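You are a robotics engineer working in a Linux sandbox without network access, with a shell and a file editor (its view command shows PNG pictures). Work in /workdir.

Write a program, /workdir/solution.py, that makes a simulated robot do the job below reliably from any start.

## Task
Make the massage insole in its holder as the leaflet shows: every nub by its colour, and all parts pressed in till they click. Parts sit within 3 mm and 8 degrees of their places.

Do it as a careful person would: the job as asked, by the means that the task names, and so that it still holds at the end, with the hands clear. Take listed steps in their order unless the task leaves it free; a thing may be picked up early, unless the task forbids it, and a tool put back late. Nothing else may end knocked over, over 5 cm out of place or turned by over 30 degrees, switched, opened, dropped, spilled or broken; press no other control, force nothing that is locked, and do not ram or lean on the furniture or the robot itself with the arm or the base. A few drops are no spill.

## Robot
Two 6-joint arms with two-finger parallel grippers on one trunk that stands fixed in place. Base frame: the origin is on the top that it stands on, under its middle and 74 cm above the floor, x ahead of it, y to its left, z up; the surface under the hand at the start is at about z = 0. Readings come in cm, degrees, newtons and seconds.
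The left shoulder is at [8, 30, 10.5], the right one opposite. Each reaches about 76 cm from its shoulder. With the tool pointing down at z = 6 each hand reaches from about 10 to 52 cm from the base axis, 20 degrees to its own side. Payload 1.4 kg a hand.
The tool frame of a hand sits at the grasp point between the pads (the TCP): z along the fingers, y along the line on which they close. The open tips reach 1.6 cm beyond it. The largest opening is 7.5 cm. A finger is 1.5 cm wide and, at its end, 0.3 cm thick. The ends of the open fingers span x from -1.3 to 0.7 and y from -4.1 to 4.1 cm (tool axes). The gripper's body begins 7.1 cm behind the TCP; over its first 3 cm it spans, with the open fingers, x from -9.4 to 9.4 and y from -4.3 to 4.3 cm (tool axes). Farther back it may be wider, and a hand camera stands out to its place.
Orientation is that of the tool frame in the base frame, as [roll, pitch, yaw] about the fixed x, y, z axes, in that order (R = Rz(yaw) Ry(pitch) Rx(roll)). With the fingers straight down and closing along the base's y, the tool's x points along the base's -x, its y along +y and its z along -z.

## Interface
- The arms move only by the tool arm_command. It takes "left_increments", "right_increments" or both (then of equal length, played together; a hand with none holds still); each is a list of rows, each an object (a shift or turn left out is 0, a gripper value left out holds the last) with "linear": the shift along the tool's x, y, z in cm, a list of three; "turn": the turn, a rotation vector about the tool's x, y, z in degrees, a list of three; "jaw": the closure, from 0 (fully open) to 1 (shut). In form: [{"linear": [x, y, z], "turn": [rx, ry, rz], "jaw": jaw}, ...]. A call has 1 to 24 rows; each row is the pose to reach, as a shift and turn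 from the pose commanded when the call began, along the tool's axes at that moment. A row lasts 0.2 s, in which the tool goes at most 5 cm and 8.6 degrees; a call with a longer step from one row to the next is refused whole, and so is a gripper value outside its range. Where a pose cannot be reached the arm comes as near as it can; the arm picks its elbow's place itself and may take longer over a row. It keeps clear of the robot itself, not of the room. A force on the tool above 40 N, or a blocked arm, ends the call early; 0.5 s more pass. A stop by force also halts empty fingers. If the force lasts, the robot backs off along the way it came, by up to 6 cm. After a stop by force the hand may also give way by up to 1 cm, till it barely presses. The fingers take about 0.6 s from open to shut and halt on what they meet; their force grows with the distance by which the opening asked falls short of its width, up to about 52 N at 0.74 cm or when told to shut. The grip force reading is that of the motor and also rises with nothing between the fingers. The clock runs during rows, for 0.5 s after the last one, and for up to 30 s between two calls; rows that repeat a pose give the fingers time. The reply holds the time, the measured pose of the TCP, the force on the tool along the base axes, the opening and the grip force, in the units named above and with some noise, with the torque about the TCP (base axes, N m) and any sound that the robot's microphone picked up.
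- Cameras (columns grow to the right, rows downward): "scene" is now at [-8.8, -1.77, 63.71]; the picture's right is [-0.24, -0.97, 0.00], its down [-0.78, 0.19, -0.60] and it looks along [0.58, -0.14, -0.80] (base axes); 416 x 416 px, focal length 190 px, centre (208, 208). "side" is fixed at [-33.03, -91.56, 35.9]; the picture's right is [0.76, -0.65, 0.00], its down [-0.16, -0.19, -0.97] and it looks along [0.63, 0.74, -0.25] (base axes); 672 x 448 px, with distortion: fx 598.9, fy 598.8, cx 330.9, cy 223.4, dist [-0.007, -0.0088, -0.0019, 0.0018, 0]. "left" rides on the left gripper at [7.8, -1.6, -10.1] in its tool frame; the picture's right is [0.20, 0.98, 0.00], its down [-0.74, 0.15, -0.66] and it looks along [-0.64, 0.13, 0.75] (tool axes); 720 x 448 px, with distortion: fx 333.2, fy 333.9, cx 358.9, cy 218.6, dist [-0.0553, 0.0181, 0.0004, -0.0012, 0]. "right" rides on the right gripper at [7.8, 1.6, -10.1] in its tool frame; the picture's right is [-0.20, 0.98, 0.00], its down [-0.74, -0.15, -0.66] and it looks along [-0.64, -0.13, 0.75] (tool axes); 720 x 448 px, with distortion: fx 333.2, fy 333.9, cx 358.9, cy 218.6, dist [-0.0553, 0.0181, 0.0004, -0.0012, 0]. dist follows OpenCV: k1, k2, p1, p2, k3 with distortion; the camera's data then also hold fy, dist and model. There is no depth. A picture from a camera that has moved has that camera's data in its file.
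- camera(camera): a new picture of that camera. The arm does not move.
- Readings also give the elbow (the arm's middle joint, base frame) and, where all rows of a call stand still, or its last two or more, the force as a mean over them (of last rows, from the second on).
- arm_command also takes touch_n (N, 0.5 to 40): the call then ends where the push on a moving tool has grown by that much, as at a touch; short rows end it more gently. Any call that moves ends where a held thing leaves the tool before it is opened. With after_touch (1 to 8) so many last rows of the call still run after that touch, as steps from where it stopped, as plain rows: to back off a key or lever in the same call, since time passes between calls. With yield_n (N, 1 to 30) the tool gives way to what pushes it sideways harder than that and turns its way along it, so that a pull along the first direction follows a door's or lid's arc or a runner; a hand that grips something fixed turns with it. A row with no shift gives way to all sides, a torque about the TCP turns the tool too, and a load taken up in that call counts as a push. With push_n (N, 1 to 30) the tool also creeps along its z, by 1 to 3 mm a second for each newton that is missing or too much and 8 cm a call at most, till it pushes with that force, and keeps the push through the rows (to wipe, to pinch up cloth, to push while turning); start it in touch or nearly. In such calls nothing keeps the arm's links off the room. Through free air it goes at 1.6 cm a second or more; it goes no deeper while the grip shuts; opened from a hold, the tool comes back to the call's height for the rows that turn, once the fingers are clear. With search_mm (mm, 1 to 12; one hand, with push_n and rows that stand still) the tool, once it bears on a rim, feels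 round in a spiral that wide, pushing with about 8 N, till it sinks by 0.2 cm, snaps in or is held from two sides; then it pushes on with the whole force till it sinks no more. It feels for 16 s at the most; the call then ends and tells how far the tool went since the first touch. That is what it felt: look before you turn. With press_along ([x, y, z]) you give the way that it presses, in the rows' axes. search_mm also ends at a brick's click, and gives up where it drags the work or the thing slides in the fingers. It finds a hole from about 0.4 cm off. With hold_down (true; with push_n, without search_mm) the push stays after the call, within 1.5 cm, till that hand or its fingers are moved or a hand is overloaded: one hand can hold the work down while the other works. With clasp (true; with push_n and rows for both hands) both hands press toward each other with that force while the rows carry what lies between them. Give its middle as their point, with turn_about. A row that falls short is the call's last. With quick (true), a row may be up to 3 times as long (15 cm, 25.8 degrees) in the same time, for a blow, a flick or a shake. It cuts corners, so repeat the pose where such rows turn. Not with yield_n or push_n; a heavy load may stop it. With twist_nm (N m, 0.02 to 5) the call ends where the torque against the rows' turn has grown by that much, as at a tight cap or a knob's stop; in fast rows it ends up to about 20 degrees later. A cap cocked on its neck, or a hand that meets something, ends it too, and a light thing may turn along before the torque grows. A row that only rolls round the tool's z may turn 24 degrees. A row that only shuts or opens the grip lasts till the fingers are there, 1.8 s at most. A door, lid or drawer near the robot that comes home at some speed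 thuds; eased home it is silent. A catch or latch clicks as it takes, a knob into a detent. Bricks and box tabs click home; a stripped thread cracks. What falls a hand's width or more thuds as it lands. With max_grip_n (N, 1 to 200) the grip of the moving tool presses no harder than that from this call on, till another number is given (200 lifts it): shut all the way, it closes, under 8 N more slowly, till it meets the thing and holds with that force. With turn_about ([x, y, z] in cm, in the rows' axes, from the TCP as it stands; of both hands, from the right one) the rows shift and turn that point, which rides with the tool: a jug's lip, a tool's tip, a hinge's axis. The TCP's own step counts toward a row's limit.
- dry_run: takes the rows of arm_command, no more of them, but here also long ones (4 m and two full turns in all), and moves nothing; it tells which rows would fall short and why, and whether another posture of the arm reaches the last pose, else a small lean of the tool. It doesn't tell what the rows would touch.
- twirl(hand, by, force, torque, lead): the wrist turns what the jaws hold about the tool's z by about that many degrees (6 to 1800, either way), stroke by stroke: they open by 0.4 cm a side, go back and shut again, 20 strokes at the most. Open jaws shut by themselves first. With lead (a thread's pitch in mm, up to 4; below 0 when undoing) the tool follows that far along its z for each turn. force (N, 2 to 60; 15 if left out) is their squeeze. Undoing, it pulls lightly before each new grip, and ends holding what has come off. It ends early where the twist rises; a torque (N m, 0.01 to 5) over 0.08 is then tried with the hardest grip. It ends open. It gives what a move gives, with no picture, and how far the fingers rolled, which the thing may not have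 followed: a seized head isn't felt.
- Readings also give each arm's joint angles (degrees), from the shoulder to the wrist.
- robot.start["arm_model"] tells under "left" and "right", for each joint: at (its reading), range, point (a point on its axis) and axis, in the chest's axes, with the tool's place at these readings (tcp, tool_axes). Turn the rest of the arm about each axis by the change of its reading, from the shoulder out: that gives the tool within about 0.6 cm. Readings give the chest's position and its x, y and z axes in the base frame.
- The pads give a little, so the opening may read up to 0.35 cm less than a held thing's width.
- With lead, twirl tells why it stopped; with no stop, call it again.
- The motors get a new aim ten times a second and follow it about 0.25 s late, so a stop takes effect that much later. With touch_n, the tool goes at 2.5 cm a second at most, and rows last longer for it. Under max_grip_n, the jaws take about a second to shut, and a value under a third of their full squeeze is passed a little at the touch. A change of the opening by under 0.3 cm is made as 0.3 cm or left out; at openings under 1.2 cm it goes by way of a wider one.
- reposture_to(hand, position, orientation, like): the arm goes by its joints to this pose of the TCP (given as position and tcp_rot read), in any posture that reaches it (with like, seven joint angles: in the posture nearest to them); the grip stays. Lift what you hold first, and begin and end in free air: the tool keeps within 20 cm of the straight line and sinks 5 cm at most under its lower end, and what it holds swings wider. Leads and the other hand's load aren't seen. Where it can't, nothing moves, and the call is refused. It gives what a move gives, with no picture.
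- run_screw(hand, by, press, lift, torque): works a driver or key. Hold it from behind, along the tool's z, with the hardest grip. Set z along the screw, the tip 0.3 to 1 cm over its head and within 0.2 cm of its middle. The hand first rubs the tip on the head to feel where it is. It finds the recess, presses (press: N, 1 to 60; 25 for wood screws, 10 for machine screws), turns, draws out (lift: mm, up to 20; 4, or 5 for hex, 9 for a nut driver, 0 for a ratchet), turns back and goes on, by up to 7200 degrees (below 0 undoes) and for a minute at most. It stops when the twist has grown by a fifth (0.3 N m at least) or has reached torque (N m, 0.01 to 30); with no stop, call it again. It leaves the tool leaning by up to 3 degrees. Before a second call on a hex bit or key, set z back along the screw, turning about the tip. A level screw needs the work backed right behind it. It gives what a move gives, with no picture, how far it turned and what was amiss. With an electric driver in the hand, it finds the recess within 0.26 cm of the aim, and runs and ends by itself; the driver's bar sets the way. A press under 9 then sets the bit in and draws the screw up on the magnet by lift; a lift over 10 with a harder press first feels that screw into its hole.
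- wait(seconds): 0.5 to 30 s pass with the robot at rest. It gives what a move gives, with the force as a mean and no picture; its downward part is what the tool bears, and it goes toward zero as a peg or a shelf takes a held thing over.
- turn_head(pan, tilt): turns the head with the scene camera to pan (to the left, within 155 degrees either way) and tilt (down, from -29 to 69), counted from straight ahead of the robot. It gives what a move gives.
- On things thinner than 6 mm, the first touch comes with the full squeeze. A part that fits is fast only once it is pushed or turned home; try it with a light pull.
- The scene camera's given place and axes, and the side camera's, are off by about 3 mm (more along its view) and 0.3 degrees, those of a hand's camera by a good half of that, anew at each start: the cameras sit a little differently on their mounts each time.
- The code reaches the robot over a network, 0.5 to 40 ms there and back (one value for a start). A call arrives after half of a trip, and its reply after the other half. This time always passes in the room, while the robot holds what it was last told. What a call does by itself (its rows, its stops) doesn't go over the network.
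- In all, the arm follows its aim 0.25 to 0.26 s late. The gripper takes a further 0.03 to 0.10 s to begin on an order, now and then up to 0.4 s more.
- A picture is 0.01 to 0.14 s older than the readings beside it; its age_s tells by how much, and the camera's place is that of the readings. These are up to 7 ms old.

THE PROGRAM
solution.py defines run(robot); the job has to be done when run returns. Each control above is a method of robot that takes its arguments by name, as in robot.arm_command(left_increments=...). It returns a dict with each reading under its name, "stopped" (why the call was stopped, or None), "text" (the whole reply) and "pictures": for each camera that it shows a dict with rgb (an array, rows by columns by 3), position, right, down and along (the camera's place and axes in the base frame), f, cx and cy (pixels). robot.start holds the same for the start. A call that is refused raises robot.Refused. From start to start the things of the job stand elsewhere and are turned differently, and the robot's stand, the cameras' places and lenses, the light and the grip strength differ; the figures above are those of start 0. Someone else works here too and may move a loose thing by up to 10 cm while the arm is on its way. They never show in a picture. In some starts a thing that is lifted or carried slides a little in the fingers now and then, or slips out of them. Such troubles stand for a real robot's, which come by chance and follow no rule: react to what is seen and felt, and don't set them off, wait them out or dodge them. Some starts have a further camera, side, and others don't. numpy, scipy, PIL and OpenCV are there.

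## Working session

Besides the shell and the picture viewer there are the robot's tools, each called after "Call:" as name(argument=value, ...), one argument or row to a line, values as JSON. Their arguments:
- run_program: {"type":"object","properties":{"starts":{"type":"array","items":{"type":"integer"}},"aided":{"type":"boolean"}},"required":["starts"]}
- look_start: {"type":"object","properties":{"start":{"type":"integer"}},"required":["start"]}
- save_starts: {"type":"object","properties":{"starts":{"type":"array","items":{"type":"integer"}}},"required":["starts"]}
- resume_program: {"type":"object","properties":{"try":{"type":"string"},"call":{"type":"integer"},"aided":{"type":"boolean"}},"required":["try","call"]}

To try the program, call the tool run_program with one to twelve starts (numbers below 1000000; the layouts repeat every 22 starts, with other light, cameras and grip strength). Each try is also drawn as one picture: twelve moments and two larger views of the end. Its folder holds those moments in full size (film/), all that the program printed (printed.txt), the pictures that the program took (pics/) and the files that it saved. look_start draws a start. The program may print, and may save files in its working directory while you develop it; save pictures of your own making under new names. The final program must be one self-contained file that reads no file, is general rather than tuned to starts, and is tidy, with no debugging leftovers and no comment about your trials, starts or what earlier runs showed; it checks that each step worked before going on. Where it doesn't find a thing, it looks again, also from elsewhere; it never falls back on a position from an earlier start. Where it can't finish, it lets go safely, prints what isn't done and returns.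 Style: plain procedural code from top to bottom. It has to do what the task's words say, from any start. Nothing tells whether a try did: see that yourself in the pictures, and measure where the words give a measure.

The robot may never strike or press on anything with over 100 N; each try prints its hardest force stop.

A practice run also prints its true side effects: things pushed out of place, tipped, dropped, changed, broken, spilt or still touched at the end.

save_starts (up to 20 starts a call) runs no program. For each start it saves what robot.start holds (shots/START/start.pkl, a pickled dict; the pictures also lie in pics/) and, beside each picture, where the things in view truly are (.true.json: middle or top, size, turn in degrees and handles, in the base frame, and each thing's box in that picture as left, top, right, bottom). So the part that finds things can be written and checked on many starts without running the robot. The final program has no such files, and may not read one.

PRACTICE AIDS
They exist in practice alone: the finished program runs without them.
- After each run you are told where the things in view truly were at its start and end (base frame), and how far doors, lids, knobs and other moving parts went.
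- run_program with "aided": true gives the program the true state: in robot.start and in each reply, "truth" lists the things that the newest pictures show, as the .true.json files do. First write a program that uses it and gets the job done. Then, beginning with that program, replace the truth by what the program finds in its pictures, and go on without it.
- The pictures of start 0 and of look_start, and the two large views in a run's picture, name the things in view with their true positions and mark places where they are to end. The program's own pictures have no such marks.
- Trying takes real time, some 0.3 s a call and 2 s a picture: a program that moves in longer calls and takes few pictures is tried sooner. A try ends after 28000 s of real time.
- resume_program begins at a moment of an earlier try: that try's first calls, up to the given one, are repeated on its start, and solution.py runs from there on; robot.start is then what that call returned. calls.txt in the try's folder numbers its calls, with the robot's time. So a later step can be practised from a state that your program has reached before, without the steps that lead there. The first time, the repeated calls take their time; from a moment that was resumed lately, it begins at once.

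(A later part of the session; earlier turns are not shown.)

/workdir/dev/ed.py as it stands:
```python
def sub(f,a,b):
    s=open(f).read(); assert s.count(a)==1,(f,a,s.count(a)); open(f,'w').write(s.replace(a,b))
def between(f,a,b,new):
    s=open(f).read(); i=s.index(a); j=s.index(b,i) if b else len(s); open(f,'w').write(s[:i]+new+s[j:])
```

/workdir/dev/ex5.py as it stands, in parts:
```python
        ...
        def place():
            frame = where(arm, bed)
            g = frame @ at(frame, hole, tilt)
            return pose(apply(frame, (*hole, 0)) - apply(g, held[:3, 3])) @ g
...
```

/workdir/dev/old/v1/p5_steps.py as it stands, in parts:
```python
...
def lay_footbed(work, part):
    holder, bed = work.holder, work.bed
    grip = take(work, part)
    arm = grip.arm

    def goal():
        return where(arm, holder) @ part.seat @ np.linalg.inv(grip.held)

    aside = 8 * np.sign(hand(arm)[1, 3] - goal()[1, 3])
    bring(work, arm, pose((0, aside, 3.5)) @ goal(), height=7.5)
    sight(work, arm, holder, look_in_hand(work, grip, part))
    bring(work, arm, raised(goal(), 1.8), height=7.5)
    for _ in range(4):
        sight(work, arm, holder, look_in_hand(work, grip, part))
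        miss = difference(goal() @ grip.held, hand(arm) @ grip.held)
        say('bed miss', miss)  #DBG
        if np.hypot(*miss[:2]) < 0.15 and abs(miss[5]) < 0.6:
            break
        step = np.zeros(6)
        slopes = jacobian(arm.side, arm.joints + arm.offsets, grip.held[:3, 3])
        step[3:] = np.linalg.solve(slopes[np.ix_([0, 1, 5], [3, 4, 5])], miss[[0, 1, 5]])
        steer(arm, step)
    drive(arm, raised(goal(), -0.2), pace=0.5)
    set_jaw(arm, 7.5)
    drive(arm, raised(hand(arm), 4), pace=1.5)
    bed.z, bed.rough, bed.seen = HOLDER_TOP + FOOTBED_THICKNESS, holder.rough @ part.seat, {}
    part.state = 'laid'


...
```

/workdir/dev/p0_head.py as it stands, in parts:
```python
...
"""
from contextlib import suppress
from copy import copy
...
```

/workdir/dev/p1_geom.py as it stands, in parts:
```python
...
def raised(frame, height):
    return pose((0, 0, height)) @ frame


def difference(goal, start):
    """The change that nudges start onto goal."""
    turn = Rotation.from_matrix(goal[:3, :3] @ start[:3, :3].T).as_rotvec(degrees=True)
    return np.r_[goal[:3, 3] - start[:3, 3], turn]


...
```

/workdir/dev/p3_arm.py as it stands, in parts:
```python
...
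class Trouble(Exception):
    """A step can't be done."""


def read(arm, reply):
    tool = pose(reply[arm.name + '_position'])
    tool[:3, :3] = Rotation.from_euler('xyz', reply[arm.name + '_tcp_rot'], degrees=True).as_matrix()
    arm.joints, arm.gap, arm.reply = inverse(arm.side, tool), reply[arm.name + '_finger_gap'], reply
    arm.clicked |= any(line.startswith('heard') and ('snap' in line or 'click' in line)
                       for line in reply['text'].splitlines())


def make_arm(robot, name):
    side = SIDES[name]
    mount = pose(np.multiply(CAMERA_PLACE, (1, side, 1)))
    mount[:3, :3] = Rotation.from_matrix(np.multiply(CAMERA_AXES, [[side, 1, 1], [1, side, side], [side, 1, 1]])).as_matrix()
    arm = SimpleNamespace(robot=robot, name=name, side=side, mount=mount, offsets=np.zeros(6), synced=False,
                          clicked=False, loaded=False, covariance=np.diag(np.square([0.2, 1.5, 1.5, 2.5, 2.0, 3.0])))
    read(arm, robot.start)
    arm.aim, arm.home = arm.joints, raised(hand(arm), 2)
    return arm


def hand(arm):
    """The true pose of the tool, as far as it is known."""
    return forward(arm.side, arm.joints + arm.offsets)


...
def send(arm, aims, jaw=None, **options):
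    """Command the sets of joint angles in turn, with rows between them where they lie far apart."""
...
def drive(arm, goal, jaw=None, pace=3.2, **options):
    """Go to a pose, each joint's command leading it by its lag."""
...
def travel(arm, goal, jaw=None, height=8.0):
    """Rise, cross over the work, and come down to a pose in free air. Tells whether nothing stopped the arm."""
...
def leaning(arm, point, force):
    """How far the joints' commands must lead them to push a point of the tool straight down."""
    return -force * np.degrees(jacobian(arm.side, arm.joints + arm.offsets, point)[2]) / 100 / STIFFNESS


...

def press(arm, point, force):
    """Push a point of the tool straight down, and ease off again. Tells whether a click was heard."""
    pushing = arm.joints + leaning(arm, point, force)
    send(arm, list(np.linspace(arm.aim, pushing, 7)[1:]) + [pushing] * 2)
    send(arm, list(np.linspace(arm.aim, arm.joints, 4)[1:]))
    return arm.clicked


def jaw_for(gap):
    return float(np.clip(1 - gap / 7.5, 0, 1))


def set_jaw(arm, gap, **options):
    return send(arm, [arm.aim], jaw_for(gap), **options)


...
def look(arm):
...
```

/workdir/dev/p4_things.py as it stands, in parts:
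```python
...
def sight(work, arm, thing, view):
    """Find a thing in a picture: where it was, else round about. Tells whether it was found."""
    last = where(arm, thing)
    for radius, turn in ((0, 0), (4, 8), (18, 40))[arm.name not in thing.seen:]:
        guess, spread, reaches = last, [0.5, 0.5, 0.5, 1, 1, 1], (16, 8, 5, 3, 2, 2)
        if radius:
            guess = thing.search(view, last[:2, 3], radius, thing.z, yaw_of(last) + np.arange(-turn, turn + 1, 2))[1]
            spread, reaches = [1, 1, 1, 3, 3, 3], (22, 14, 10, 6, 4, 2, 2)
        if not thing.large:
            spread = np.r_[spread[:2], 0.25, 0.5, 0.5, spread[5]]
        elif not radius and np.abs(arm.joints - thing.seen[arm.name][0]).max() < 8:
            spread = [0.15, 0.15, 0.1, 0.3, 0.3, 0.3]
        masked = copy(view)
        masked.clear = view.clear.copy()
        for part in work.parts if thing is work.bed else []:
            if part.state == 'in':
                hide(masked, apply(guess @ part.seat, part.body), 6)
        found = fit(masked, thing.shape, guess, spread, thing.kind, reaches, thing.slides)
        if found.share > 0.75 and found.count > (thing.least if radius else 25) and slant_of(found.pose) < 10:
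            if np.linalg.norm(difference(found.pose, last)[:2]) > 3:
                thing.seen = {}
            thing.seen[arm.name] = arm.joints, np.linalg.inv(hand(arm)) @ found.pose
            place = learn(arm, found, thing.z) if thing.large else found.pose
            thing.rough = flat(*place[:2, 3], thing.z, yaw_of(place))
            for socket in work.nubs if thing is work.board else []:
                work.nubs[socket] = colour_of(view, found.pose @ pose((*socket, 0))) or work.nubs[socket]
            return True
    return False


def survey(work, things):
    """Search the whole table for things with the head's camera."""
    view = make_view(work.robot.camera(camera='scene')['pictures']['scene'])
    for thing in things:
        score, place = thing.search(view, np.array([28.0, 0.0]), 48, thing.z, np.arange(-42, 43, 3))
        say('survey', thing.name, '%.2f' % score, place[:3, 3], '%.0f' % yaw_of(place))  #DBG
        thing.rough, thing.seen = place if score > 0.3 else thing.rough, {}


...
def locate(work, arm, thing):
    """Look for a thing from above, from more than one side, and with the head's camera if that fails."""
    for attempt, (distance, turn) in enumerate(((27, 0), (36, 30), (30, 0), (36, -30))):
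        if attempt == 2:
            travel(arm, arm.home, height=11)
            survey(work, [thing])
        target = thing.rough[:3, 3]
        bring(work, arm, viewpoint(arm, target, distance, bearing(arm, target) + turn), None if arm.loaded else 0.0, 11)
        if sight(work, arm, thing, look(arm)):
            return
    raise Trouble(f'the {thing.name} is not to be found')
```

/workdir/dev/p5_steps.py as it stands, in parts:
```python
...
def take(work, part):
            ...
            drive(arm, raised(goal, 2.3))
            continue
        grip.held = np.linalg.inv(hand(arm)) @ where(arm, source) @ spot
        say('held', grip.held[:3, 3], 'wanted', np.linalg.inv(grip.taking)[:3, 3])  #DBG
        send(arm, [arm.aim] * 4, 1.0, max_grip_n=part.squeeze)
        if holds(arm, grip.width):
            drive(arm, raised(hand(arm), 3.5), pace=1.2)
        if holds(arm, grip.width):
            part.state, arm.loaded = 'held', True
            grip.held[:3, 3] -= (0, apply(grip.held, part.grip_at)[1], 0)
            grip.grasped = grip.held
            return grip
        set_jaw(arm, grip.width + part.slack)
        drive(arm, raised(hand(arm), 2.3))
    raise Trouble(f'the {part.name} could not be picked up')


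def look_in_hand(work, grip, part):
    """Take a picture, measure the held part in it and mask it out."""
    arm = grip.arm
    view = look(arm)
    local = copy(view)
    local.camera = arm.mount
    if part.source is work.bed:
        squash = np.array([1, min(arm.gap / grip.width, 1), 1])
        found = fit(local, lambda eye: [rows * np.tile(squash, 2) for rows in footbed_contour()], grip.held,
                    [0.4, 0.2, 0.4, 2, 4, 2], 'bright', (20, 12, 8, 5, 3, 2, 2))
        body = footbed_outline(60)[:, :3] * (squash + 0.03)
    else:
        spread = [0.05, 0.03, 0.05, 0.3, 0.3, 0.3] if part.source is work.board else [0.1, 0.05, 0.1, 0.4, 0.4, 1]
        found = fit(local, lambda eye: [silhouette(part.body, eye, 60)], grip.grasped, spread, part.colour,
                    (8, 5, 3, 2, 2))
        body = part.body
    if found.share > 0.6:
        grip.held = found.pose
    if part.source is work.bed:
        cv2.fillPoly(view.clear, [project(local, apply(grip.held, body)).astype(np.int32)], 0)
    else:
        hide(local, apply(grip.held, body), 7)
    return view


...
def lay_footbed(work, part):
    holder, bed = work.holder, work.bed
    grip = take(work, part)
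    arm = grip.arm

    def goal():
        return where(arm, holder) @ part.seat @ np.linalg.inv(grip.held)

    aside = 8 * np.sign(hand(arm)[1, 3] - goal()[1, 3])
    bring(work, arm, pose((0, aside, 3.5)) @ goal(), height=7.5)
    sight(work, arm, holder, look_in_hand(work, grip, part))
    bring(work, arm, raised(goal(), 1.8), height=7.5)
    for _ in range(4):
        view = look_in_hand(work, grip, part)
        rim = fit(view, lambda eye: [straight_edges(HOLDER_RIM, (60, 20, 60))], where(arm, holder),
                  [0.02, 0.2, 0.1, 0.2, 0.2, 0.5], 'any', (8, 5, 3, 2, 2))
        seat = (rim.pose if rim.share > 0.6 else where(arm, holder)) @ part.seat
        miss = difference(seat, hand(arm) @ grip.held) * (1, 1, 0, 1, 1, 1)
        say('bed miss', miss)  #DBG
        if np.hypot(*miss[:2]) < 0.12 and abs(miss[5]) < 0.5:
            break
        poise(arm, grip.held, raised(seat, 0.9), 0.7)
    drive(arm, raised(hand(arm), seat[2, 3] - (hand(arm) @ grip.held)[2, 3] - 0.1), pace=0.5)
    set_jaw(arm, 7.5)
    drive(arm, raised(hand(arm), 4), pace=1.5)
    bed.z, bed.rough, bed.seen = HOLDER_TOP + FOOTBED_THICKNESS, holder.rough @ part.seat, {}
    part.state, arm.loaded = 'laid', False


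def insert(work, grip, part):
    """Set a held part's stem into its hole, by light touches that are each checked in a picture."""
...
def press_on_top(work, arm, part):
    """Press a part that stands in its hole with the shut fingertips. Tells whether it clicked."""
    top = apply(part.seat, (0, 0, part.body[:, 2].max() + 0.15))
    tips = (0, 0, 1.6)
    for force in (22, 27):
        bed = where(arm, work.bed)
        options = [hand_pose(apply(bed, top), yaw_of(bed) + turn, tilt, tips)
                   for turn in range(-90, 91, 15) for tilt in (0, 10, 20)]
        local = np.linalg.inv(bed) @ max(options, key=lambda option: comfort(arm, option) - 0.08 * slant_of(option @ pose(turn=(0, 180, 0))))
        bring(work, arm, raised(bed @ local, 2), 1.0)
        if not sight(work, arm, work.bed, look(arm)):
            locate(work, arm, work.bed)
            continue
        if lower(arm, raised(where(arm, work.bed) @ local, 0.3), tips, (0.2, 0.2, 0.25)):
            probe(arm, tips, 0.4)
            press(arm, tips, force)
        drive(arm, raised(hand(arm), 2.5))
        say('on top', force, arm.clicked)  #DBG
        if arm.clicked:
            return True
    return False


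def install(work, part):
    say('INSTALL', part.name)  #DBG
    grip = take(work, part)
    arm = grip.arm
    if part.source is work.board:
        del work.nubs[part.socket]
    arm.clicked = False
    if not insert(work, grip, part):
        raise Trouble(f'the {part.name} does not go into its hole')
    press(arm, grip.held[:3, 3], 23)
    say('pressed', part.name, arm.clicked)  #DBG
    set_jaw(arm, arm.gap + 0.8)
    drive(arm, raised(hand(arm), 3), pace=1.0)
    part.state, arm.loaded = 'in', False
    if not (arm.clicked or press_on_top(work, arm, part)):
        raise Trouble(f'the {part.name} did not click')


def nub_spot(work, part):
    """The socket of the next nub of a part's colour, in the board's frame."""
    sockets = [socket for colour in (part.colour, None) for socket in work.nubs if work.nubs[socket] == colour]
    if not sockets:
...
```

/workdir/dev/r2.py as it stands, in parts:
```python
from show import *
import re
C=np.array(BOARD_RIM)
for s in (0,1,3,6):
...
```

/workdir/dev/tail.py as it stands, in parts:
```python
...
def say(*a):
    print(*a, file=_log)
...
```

```bash
cd /workdir/runs; n=$(grep -n "left the" 017_start8/log.txt | head -1 | cut -d: -f1); sed -n "$((n-28)),$((n+2))p" 017_start8/log.txt | cut -c1-330; head -30 017_start8/calls.txt
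```

```text
  send t=210.4 right 3 None  at [39.91  6.91  4.72] slack [ 0.02  0.72 -0.19  0.77 -0.11 -0.12] F [-1.5, -1.9, 2.2] gap 1.12 32.1  
pressed black nub True
  send t=211.3 right 1 0.74  at [39.89  6.93  4.75] slack [-0.01  0.85 -0.36  0.92 -0.1  -0.05] F [1.7, 0.0, 0.6] gap 1.93 0.0  
  send t=212.9 right 5 None  at [39.85  6.96  7.96] slack [-0.07  0.69 -0.25  0.15 -0.1  -0.  ] F [-4.2, -4.8, -2.7] gap 1.93 0.0  
INSTALL black nub
plan black nub right score 11.5 tilt 24 turns -30 45
  send t=217.6 right 15 None  at [ 20.39 -25.1    7.95] slack [0.3  0.07 0.3  0.39 0.74 0.97] F [1.3, 3.4, 1.6] gap 1.93 0.0  
  send t=218.9 right 1 0.65  at [ 20.49 -25.     5.85] slack [ 0.26  0.55  0.17 -0.14  0.54  0.46] F [-0.2, 0.3, 0.8] gap 2.62 0.1  
LOOK 37 right
  fit 37 any n 297 share 0.95 at [ 27.06 -19.47   1.81] yaw -2.5 slant 0.4 moved [-0.05  0.    0.07 -0.01 -0.09  0.13] sd [0.01 0.   0.01 0.03 0.03 0.02]
  learn right [-0.01 -0.17  0.52  0.84  1.3   0.05] left over z -0.01 slant 0.24
  send t=220.7 right 4 None  at [ 20.39 -24.98   3.56] slack [ 0.2   0.29  0.3  -0.37  0.54 -0.  ] F [0.2, -0.7, 0.2] gap 2.62 0.1  
  send t=221.4 right 1 None  at [ 20.44 -25.01   5.3 ] slack [-0.27 -0.29 -0.57  0.2   0.49 -0.39] F [-0.2, -1.5, -2.4] gap 2.62 0.2  
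  send t=222.4 right 2 None  at [ 20.47 -25.14   3.8 ] slack [ 0.01  0.46  0.51 -0.72  0.46 -0.32] F [-0.7, 1.6, 2.3] gap 2.62 0.1  
LOOK 38 right
  fit 38 any n 245 share 0.92 at [ 27.07 -19.51   1.76] yaw -2.7 slant 0.1 moved [-0.02 -0.03 -0.03  0.13  0.01  0.01] sd [0.01 0.   0.   0.04 0.03 0.02]
  learn right [-0.01 -0.17  0.49  0.83  1.29  0.07] left over z -0.03 slant 0.08
held [0.54 0.13 1.98] wanted [0.46 0.   1.91]
  send t=224.7 right 4 1.0 {'max_grip_n': 35} at [ 20.52 -25.11   3.72] slack [-0.09  0.4   0.29 -0.34  0.4  -0.19] F [-1.0, 1.1, 1.8] gap 1.12 33.3  
  send t=226.6 right 4 None  at [ 20.44 -25.23   7.27] slack [ 0.09 -0.07 -0.66  0.24  0.34  0.19] F [0.0, 0.5, -1.1] gap 1.15 27.9  
  send t=230.4 right 16 None  at [42.9   8.49  7.34] slack [ 0.26  1.11 -1.22  0.71 -0.71 -0.69] F [-4.3, -4.9, -2.6] gap 1.15 27.6  
LOOK 39 right
  fit 39 black n 21 share 0.78 at [ 0.5  -0.02  1.96] yaw 147.5 slant 156.1 moved [-0.03 -0.02 -0.02 -0.01  0.    0.01] sd [0.02 0.01 0.04 0.3  0.3  0.3 ]
  fit 39 bright n 91 share 0.99 at [32.24  7.88  2.93] yaw -4.3 slant 0.5 moved [-0.03  0.17  0.05  0.1   0.11  0.16] sd [0.01 0.02 0.02 0.14 0.1  0.13]
  learn right [-0.01 -0.13  0.5   0.81  1.31 -0.05] left over z 0.08 slant 0.40
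miss black nub 0 [-0.25  0.06 -1.76 -1.81  2.02  0.53] in tool [0.93 0.2  1.5 ] held [ 0.5  -0.02  1.96]
  send t=232.7 right 8 None  at [42.74  8.59  6.08] slack [-0.01  0.39  0.01  0.36  0.41  0.46] F [-4.7, -7.2, -1.2] gap 1.18 0.0  
poise short [ 0.61 -0.11  0.06  0.12] height 0.55
  send t=233.8 right 7 None  at [42.72  8.45  6.15] slack [0. 0. 0. 0. 0. 0.] F [1.4, 1.0, 1.4] gap 0.0 10.6 stopped in row 1 (right hand): the held thing left the tool; the commanded pose is now the measured one stopped in row 1 (right hand): the held thing left the tool; the commanded pose is now the measured one
LOOK 40 right
  fit 40 black n 5 share 0.17 at [0.53 0.02 1.99] yaw 147.5 slant 156.1 moved [-0.01  0.02  0.01  0.   -0.   -0.  ] sd [0.03 0.01 0.05 0.3  0.3  0.3 ]
1 0.9 s reposture_to
2 0.9 s camera
3 1.8 s reposture_to
4 1.8 s camera
5 1.9 s camera
6 3.3 s camera
7 6.2 s arm_command
8 6.3 s camera
9 8.7 s arm_command
10 8.7 s camera
11 10.6 s arm_command
12 10.6 s camera
13 12.1 s arm_command
14 12.1 s camera
15 14.2 s arm_command
16 15.6 s arm_command
17 17.1 s arm_command
18 17.2 s camera
19 18.7 s arm_command
20 19.6 s arm_command
21 19.6 s camera
22 21.9 s arm_command
23 23.6 s arm_command
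24 25.4 s arm_command
25 27.2 s arm_command
26 27.2 s camera
27 29.5 s arm_command
28 29.6 s camera
29 31.9 s arm_command
30 31.9 s camera
```

```bash
cd /workdir/runs; for s in 7 10 14 15; do echo == $s; awk '/INSTALL arch/{f=1} /INSTALL black/{f=0} f' 017_start$s/log.txt | grep -E "^plan|^held|orange|^miss|max_grip|pressed" | cut -c1-215 | head -16;  awk '/INSTALL arch/{f=1} /INSTALL black/{f=0} f' 017_start$s/log.txt | grep -o "gap [0-9.]*" | cut -c5- | tr '\n' ' '; echo; done
```

```text
== 7
plan arch support left score 10.4 tilt 30 turns -90 -90
  fit 22 orange n 57 share 0.95 at [36.68 19.88  1.67] yaw -4.8 slant 0.1 moved [ 0.28 -0.12 -0.13 -0.04  0.06 14.17] sd [0.05 0.01 0.08 0.49 0.46 0.49]
plan arch support left score 10.7 tilt 30 turns -90 -90
  fit 23 orange n 60 share 1.00 at [36.83 19.7   1.42] yaw -4.0 slant 0.8 moved [ 0.15 -0.18 -0.25  0.77  0.2   0.82] sd [0.01 0.03 0.02 0.35 0.38 0.66]
  fit 24 orange n 59 share 0.98 at [36.78 19.51  1.38] yaw -3.8 slant 0.6 moved [-0.05 -0.19 -0.04 -0.25  0.13  0.18] sd [0.01 0.04 0.02 0.34 0.34 0.75]
held [0.37 0.02 2.05] wanted [0.55 0.   1.9 ]
  send t=126.1 left 4 1.0 {'max_grip_n': 35} at [36.75 20.18  3.05] slack [ 0.2   0.25  0.2  -0.05  0.24  0.09] F [0.2, 0.5, 0.4] gap 4.37 34.2  
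  fit 25 orange n 10 share 0.23 at [ 0.21 -0.01  1.95] yaw 89.8 slant 150.0 moved [-0.16 -0.01 -0.11 -0.01  0.03  0.11] sd [0.05 0.05 0.09 0.39 0.4  0.77]
miss arch support 0 [-0.13  0.22 -1.86  1.82  1.42  0.26] in tool [ 1.17 -0.16  1.46] held [0.37 0.   2.05]
  fit 26 orange n 37 share 0.84 at [0.06 0.01 1.96] yaw 90.8 slant 149.9 moved [-0.31  0.01 -0.09 -0.13  0.11  1.16] sd [0.04 0.03 0.06 0.38 0.35 0.42]
miss arch support 1 [ 0.05  0.12 -0.   -0.61  0.85  0.93] in tool [ 0.1   0.05 -0.06] held [0.06 0.01 1.96]
  fit 27 orange n 38 share 0.86 at [0.06 0.02 1.97] yaw 91.1 slant 149.9 moved [-0.31  0.02 -0.08 -0.17  0.12  1.46] sd [0.04 0.02 0.05 0.38 0.34 0.4 ]
miss arch support 2 [-0.04 -0.09  0.09 -1.14  1.09  0.29] in tool [-0.12 -0.04 -0.03] held [0.06 0.02 1.97]
  fit 28 orange n 37 share 0.84 at [0.05 0.02 1.97] yaw 91.1 slant 149.9 moved [-0.31  0.02 -0.08 -0.17  0.15  1.47] sd [0.04 0.02 0.05 0.38 0.34 0.4 ]
miss arch support 3 [ 0.21 -0.16  0.03 -1.22  0.55  0.04] in tool [-0.16  0.2   0.06] held [0.05 0.02 1.97]
  fit 29 orange n 37 share 0.84 at [0.06 0.02 1.97] yaw 91.2 slant 149.9 moved [-0.31  0.02 -0.09 -0.18  0.15  1.51] sd [0.04 0.02 0.05 0.38 0.34 0.39]
4.63 7.5 7.5 6.9 6.9 4.37 4.31 4.31 4.3 4.3 4.3 4.3 4.3 4.3 4.3 4.3 4.3 4.28 4.28 4.28 4.28 4.28 4.28 4.28 4.28 4.28 4.28 4.28 4.28 4.28 4.28 4.28 4.28 4.28 4.28 4.28 4.28 4.28 4.28 4.28 4.28 4.28 4.28 4.28 4.28 4.28 4.28 4.28 4.28 4.28 4.28 4.28 4.28 4.28 4.28 4.28 4.28 4.28 4.28 4.28 4.28 4.28 4.28 4.28 4.28 4.28 4.28 4.28 4.28 4.28 4.28 4.27 4.27 4.27 4.27 4.27 4.27 4.27 4.27 4.27 4.27 4.27 4.27 4.27 4.27 4.27 4.27 4.27 4.27 4.27 4.27 4.27 
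== 10
plan arch support left score 11.1 tilt 27 turns -90 -90
  fit 26 orange n 25 share 0.42 at [35.34 21.35  1.9 ] yaw 16.3 slant 0.1 moved [-0.06 -0.05  0.1   0.07 -0.04 -8.69] sd [0.1  0.02 0.16 0.5  0.49 1.77]
  fit 26 orange n 56 share 0.93 at [35.66 21.43  1.76] yaw 2.2 slant 0.0 moved [ 0.46 -0.17 -0.04 -0.02  0.02 -2.79] sd [0.05 0.01 0.08 0.49 0.47 0.49]
plan arch support left score 11.1 tilt 27 turns -90 -90
  fit 27 orange n 60 share 1.00 at [35.75 21.32  1.51] yaw 2.8 slant 0.3 moved [ 0.09 -0.11 -0.26  0.09  0.26  0.6 ] sd [0.01 0.03 0.02 0.38 0.4  0.63]
  fit 28 orange n 57 share 0.95 at [35.64 21.13  1.43] yaw 3.0 slant 0.4 moved [-0.11 -0.19 -0.08  0.06  0.09  0.18] sd [0.01 0.05 0.03 0.37 0.37 0.74]
held [ 0.41 -0.06  2.06] wanted [ 0.51 -0.    1.91]
  send t=181.0 left 4 1.0 {'max_grip_n': 35} at [35.62 21.72  3.35] slack [ 0.25  0.44  0.42 -0.49 -0.26  0.5 ] F [0.4, 0.4, 0.8] gap 4.31 30.4  
  fit 29 orange n 40 share 0.89 at [0.34 0.01 1.93] yaw 90.2 slant 153.2 moved [-0.07  0.01 -0.13 -0.06 -0.22  0.41] sd [0.03 0.02 0.05 0.38 0.35 0.41]
miss arch support 0 [-0.38  0.24 -2.21  2.55  1.55  0.29] in tool [ 1.28 -0.44  1.8 ] held [0.34 0.01 1.93]
  fit 30 orange n 40 share 0.87 at [0.32 0.03 1.98] yaw 89.7 slant 153.3 moved [-0.09  0.03 -0.08  0.02 -0.36 -0.03] sd [0.03 0.02 0.05 0.38 0.34 0.41]
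miss arch support 1 [-0.    0.12 -0.05  0.59 -0.66 -0.14] in tool [ 0.13 -0.   -0.01] held [0.32 0.03 1.98]
  fit 31 orange n 45 share 1.00 at [ 0.34 -0.01  1.95] yaw 90.0 slant 153.4 moved [-0.07 -0.01 -0.11 -0.01 -0.44  0.25] sd [0.03 0.02 0.04 0.38 0.33 0.39]
miss arch support 2 [ 0.1   0.09 -0.04  0.69 -0.56  0.66] in tool [ 0.1  0.1 -0. ] held [ 0.34 -0.01  1.95]
  fit 32 orange n 45 share 1.00 at [0.28 0.   2.02] yaw 89.8 slant 152.9 moved [-0.13  0.   -0.04 -0.    0.01  0.05] sd [0.03 0.02 0.05 0.38 0.33 0.39]
miss arch support 3 [ 0.05 -0.09  0.55 -0.7  -0.67  0.05] in tool [-0.32  0.04 -0.45] held [0.28 0.   2.02]
0.0 7.44 7.44 6.85 6.85 4.31 4.31 4.31 4.31 4.31 4.31 4.31 4.31 4.31 4.31 4.31 4.31 4.31 4.31 4.31 4.31 4.31 4.31 4.31 5.12 5.12 
== 14
plan arch support left score 11.1 tilt 27 turns -90 -90
  fit 20 orange n 21 share 0.35 at [35.29 19.    1.81] yaw 22.2 slant 0.0 moved [-0.71 -0.2   0.01 -0.03 -0.04 -2.84] sd [0.14 0.03 0.22 0.5  0.5  2.29]
  fit 20 orange n 57 share 0.95 at [36.05 19.18  1.85] yaw -0.4 slant 0.1 moved [ 0.45 -0.02  0.05 -0.08  0.01  2.62] sd [0.04 0.01 0.08 0.48 0.47 0.44]
plan arch support left score 11.0 tilt 27 turns -90 -90
  fit 21 orange n 60 share 1.00 at [36.04 19.04  1.64] yaw 0.1 slant 0.5 moved [-0.01 -0.14 -0.21  0.57  0.13  0.43] sd [0.01 0.03 0.02 0.37 0.39 0.64]
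  fit 22 orange n 60 share 1.00 at [36.01 18.86  1.58] yaw -0.0 slant 0.3 moved [-0.03 -0.18 -0.06 -0.24  0.01 -0.06] sd [0.01 0.04 0.02 0.36 0.36 0.74]
held [ 0.34 -0.02  2.06] wanted [ 0.51 -0.    1.91]
  send t=119.0 left 4 1.0 {'max_grip_n': 35} at [35.95 19.55  3.37] slack [ 0.31  0.38  0.27 -0.3   0.24  0.56] F [0.2, 0.6, 0.9] gap 4.34 34.5  
  fit 23 orange n 31 share 0.70 at [ 0.2  -0.    1.88] yaw 89.7 slant 153.3 moved [-0.14 -0.   -0.18  0.04 -0.22 -0.36] sd [0.03 0.02 0.05 0.38 0.36 0.42]
miss arch support 0 [-0.05  0.14 -2.07  2.34  1.08 -0.5 ] in tool [ 1.13 -0.07  1.74] held [ 0.2  -0.    1.88]
  fit 24 orange n 44 share 1.00 at [0.2  0.01 1.88] yaw 89.7 slant 153.3 moved [-0.14  0.01 -0.18  0.04 -0.17 -0.41] sd [0.03 0.02 0.05 0.38 0.33 0.42]
miss arch support 1 [ 0.08 -0.12  0.53 -0.32 -0.1  -0.01] in tool [-0.35  0.07 -0.42] held [0.2  0.01 1.88]
pressed arch support True
4.66 7.5 7.5 6.8 6.8 4.34 4.34 4.34 4.34 4.34 4.34 4.34 4.34 4.34 4.34 4.34 5.14 5.14 
== 15
plan arch support left score 11.2 tilt 24 turns -90 -90
  fit 22 orange n 60 share 1.00 at [35.81 20.74  1.85] yaw -0.9 slant 0.1 moved [  0.01  -0.06   0.05   0.07   0.03 -19.92] sd [0.03 0.01 0.07 0.48 0.48 0.42]
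plan arch support left score 11.2 tilt 24 turns -90 -90
  fit 23 orange n 60 share 1.00 at [35.87 20.46  1.59] yaw -1.0 slant 0.3 moved [ 0.06 -0.28 -0.26  0.24 -0.07 -0.12] sd [0.01 0.03 0.02 0.39 0.41 0.57]
  fit 24 orange n 60 share 1.00 at [35.86 20.41  1.5 ] yaw -1.0 slant 0.6 moved [-0.01 -0.05 -0.08  0.23 -0.04  0.09] sd [0.01 0.03 0.02 0.35 0.38 0.66]
held [0.47 0.09 2.06] wanted [ 0.46 -0.    1.91]
  send t=138.9 left 4 1.0 {'max_grip_n': 35} at [35.7  20.77  3.4 ] slack [ 0.12  0.48  0.3  -0.36  0.11  0.03] F [-1.1, 1.0, 0.7] gap 4.35 33.5  
  fit 25 orange n 44 share 0.96 at [ 0.38 -0.    1.9 ] yaw 89.8 slant 155.7 moved [-0.09 -0.   -0.16 -0.02 -0.07 -0.04] sd [0.03 0.02 0.04 0.38 0.34 0.42]
miss arch support 0 [ 0.01  0.22 -1.82  2.47  1.06 -0.11] in tool [1.01 0.03 1.53] held [ 0.38 -0.    1.9 ]
  fit 26 orange n 42 share 0.91 at [0.39 0.01 1.89] yaw 90.0 slant 155.8 moved [-0.08  0.01 -0.16 -0.03 -0.14  0.09] sd [0.03 0.02 0.05 0.38 0.34 0.43]
miss arch support 1 [ 0.06 -0.08  0.55  0.21  0.27 -0.01] in tool [-0.3   0.05 -0.47] held [0.39 0.01 1.89]
pressed arch support True
4.65 7.5 7.5 6.8 6.8 4.35 4.35 4.35 4.35 4.35 4.35 4.35 4.35 4.35 5.15 5.15 
```

```bash
cd /workdir/dev; mkdir -p old/v2; cp p*.py old/v2/; python3 - <<'E'
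from ed import *
sub('p3_arm.py','''    """A step can't be done."""
''','''    """A step can't be done."""


class Dropped(Exception):
    """A held part has left the fingers."""
''')
sub('p3_arm.py','''    arm.clicked |= any(line.startswith('heard') and ('snap' in line or 'click' in line)
                       for line in reply['text'].splitlines())
''','''    for sound in re.findall('snap|click|pop', ' '.join(re.findall('heard.*', reply['text']))):
        arm.clicked = sound != 'pop'
    if arm.gap < 0.5 * arm.load or arm.load and 'left the tool' in (reply['stopped'] or ''):
        arm.aim, arm.synced, arm.load = arm.joints, False, 0
        raise Dropped
''')
sub('p3_arm.py','clicked=False, loaded=False','clicked=False, load=0')
sub('p0_head.py','from contextlib','import re\nfrom contextlib')
between('p3_arm.py','def press(arm','def jaw_for','''def press(arm, point, force, gap):
    """Push a point of the tool straight down. Ease off with the jaws at gap, so as not to pull a part out again."""
    pushing = arm.joints + leaning(arm, point, force)
    send(arm, list(np.linspace(arm.aim, pushing, 7)[1:]) + [pushing] * 2)
    send(arm, list(np.linspace(arm.aim, arm.joints + leaning(arm, point, 6), 4)[1:]))
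    arm.load = 0
    send(arm, [arm.aim, arm.aim, arm.joints], jaw_for(gap))


''')
sub('p4_things.py','None if arm.loaded else','None if arm.load else')
sub('p4_things.py','''def survey(work, things):
    """Search the whole table for things with the head's camera."""''','''def survey(work, things):
    """Search the whole table for things with the head's camera. What is hidden keeps its last known place."""''')
sub('p4_things.py','''        thing.rough, thing.seen = place if score > 0.3 else thing.rough, {}''','''        thing.seen = {}
        if score > (0.3 if thing.large else 0.55) and place[0, 3] > 8:
            thing.rough = place''')
sub('p5_steps.py',"part.state, arm.loaded = 'held', True","part.state, arm.load = 'held', arm.gap")
sub('p5_steps.py',"""    set_jaw(arm, 7.5)
""","""    arm.load = 0
    set_jaw(arm, 7.5)
""")
sub('p5_steps.py',"part.state, arm.loaded = 'laid', False","part.state = 'laid'")
sub('p5_steps.py',"press(arm, tips, force)","press(arm, tips, force, 0)")
between('p5_steps.py',"    if not insert(work, grip, part):","    if not (arm.clicked or","""    try:
        if not insert(work, grip, part):
            raise Trouble(f'the {part.name} does not go into its hole')
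        press(arm, grip.held[:3, 3], 23, arm.gap + 0.8)
    except Dropped:
        say('NOTE dropped at', hand(arm)[:3, 3])
        look(arm)
        travel(arm, raised(hand(arm), 6), 0.0)
        look(arm)
        return
    say('pressed', part.name, arm.clicked)  #DBG
    drive(arm, raised(hand(arm), 3), pace=1.0)
    part.state = 'in'
""")
sub('p5_steps.py',"""    if found.share > 0.6:
        grip.held = found.pose
""","""    if found.share > 0.6:
        if np.linalg.norm(difference(found.pose, grip.held)[:3]) > 0.2: say('NOTE slid', difference(found.pose, grip.held))  #DBG
        grip.held = found.pose
    else: say('NOTE lost in hand')  #DBG
""")
sub('p4_things.py',"""                thing.seen = {}
            thing.seen[arm.name] =""","""                thing.seen = {}
                say('NOTE moved', thing.name, difference(found.pose, last)[:2])  #DBG
            thing.seen[arm.name] =""")
E
./build.sh tail.py
```

```text
1078 ../solution.py
```

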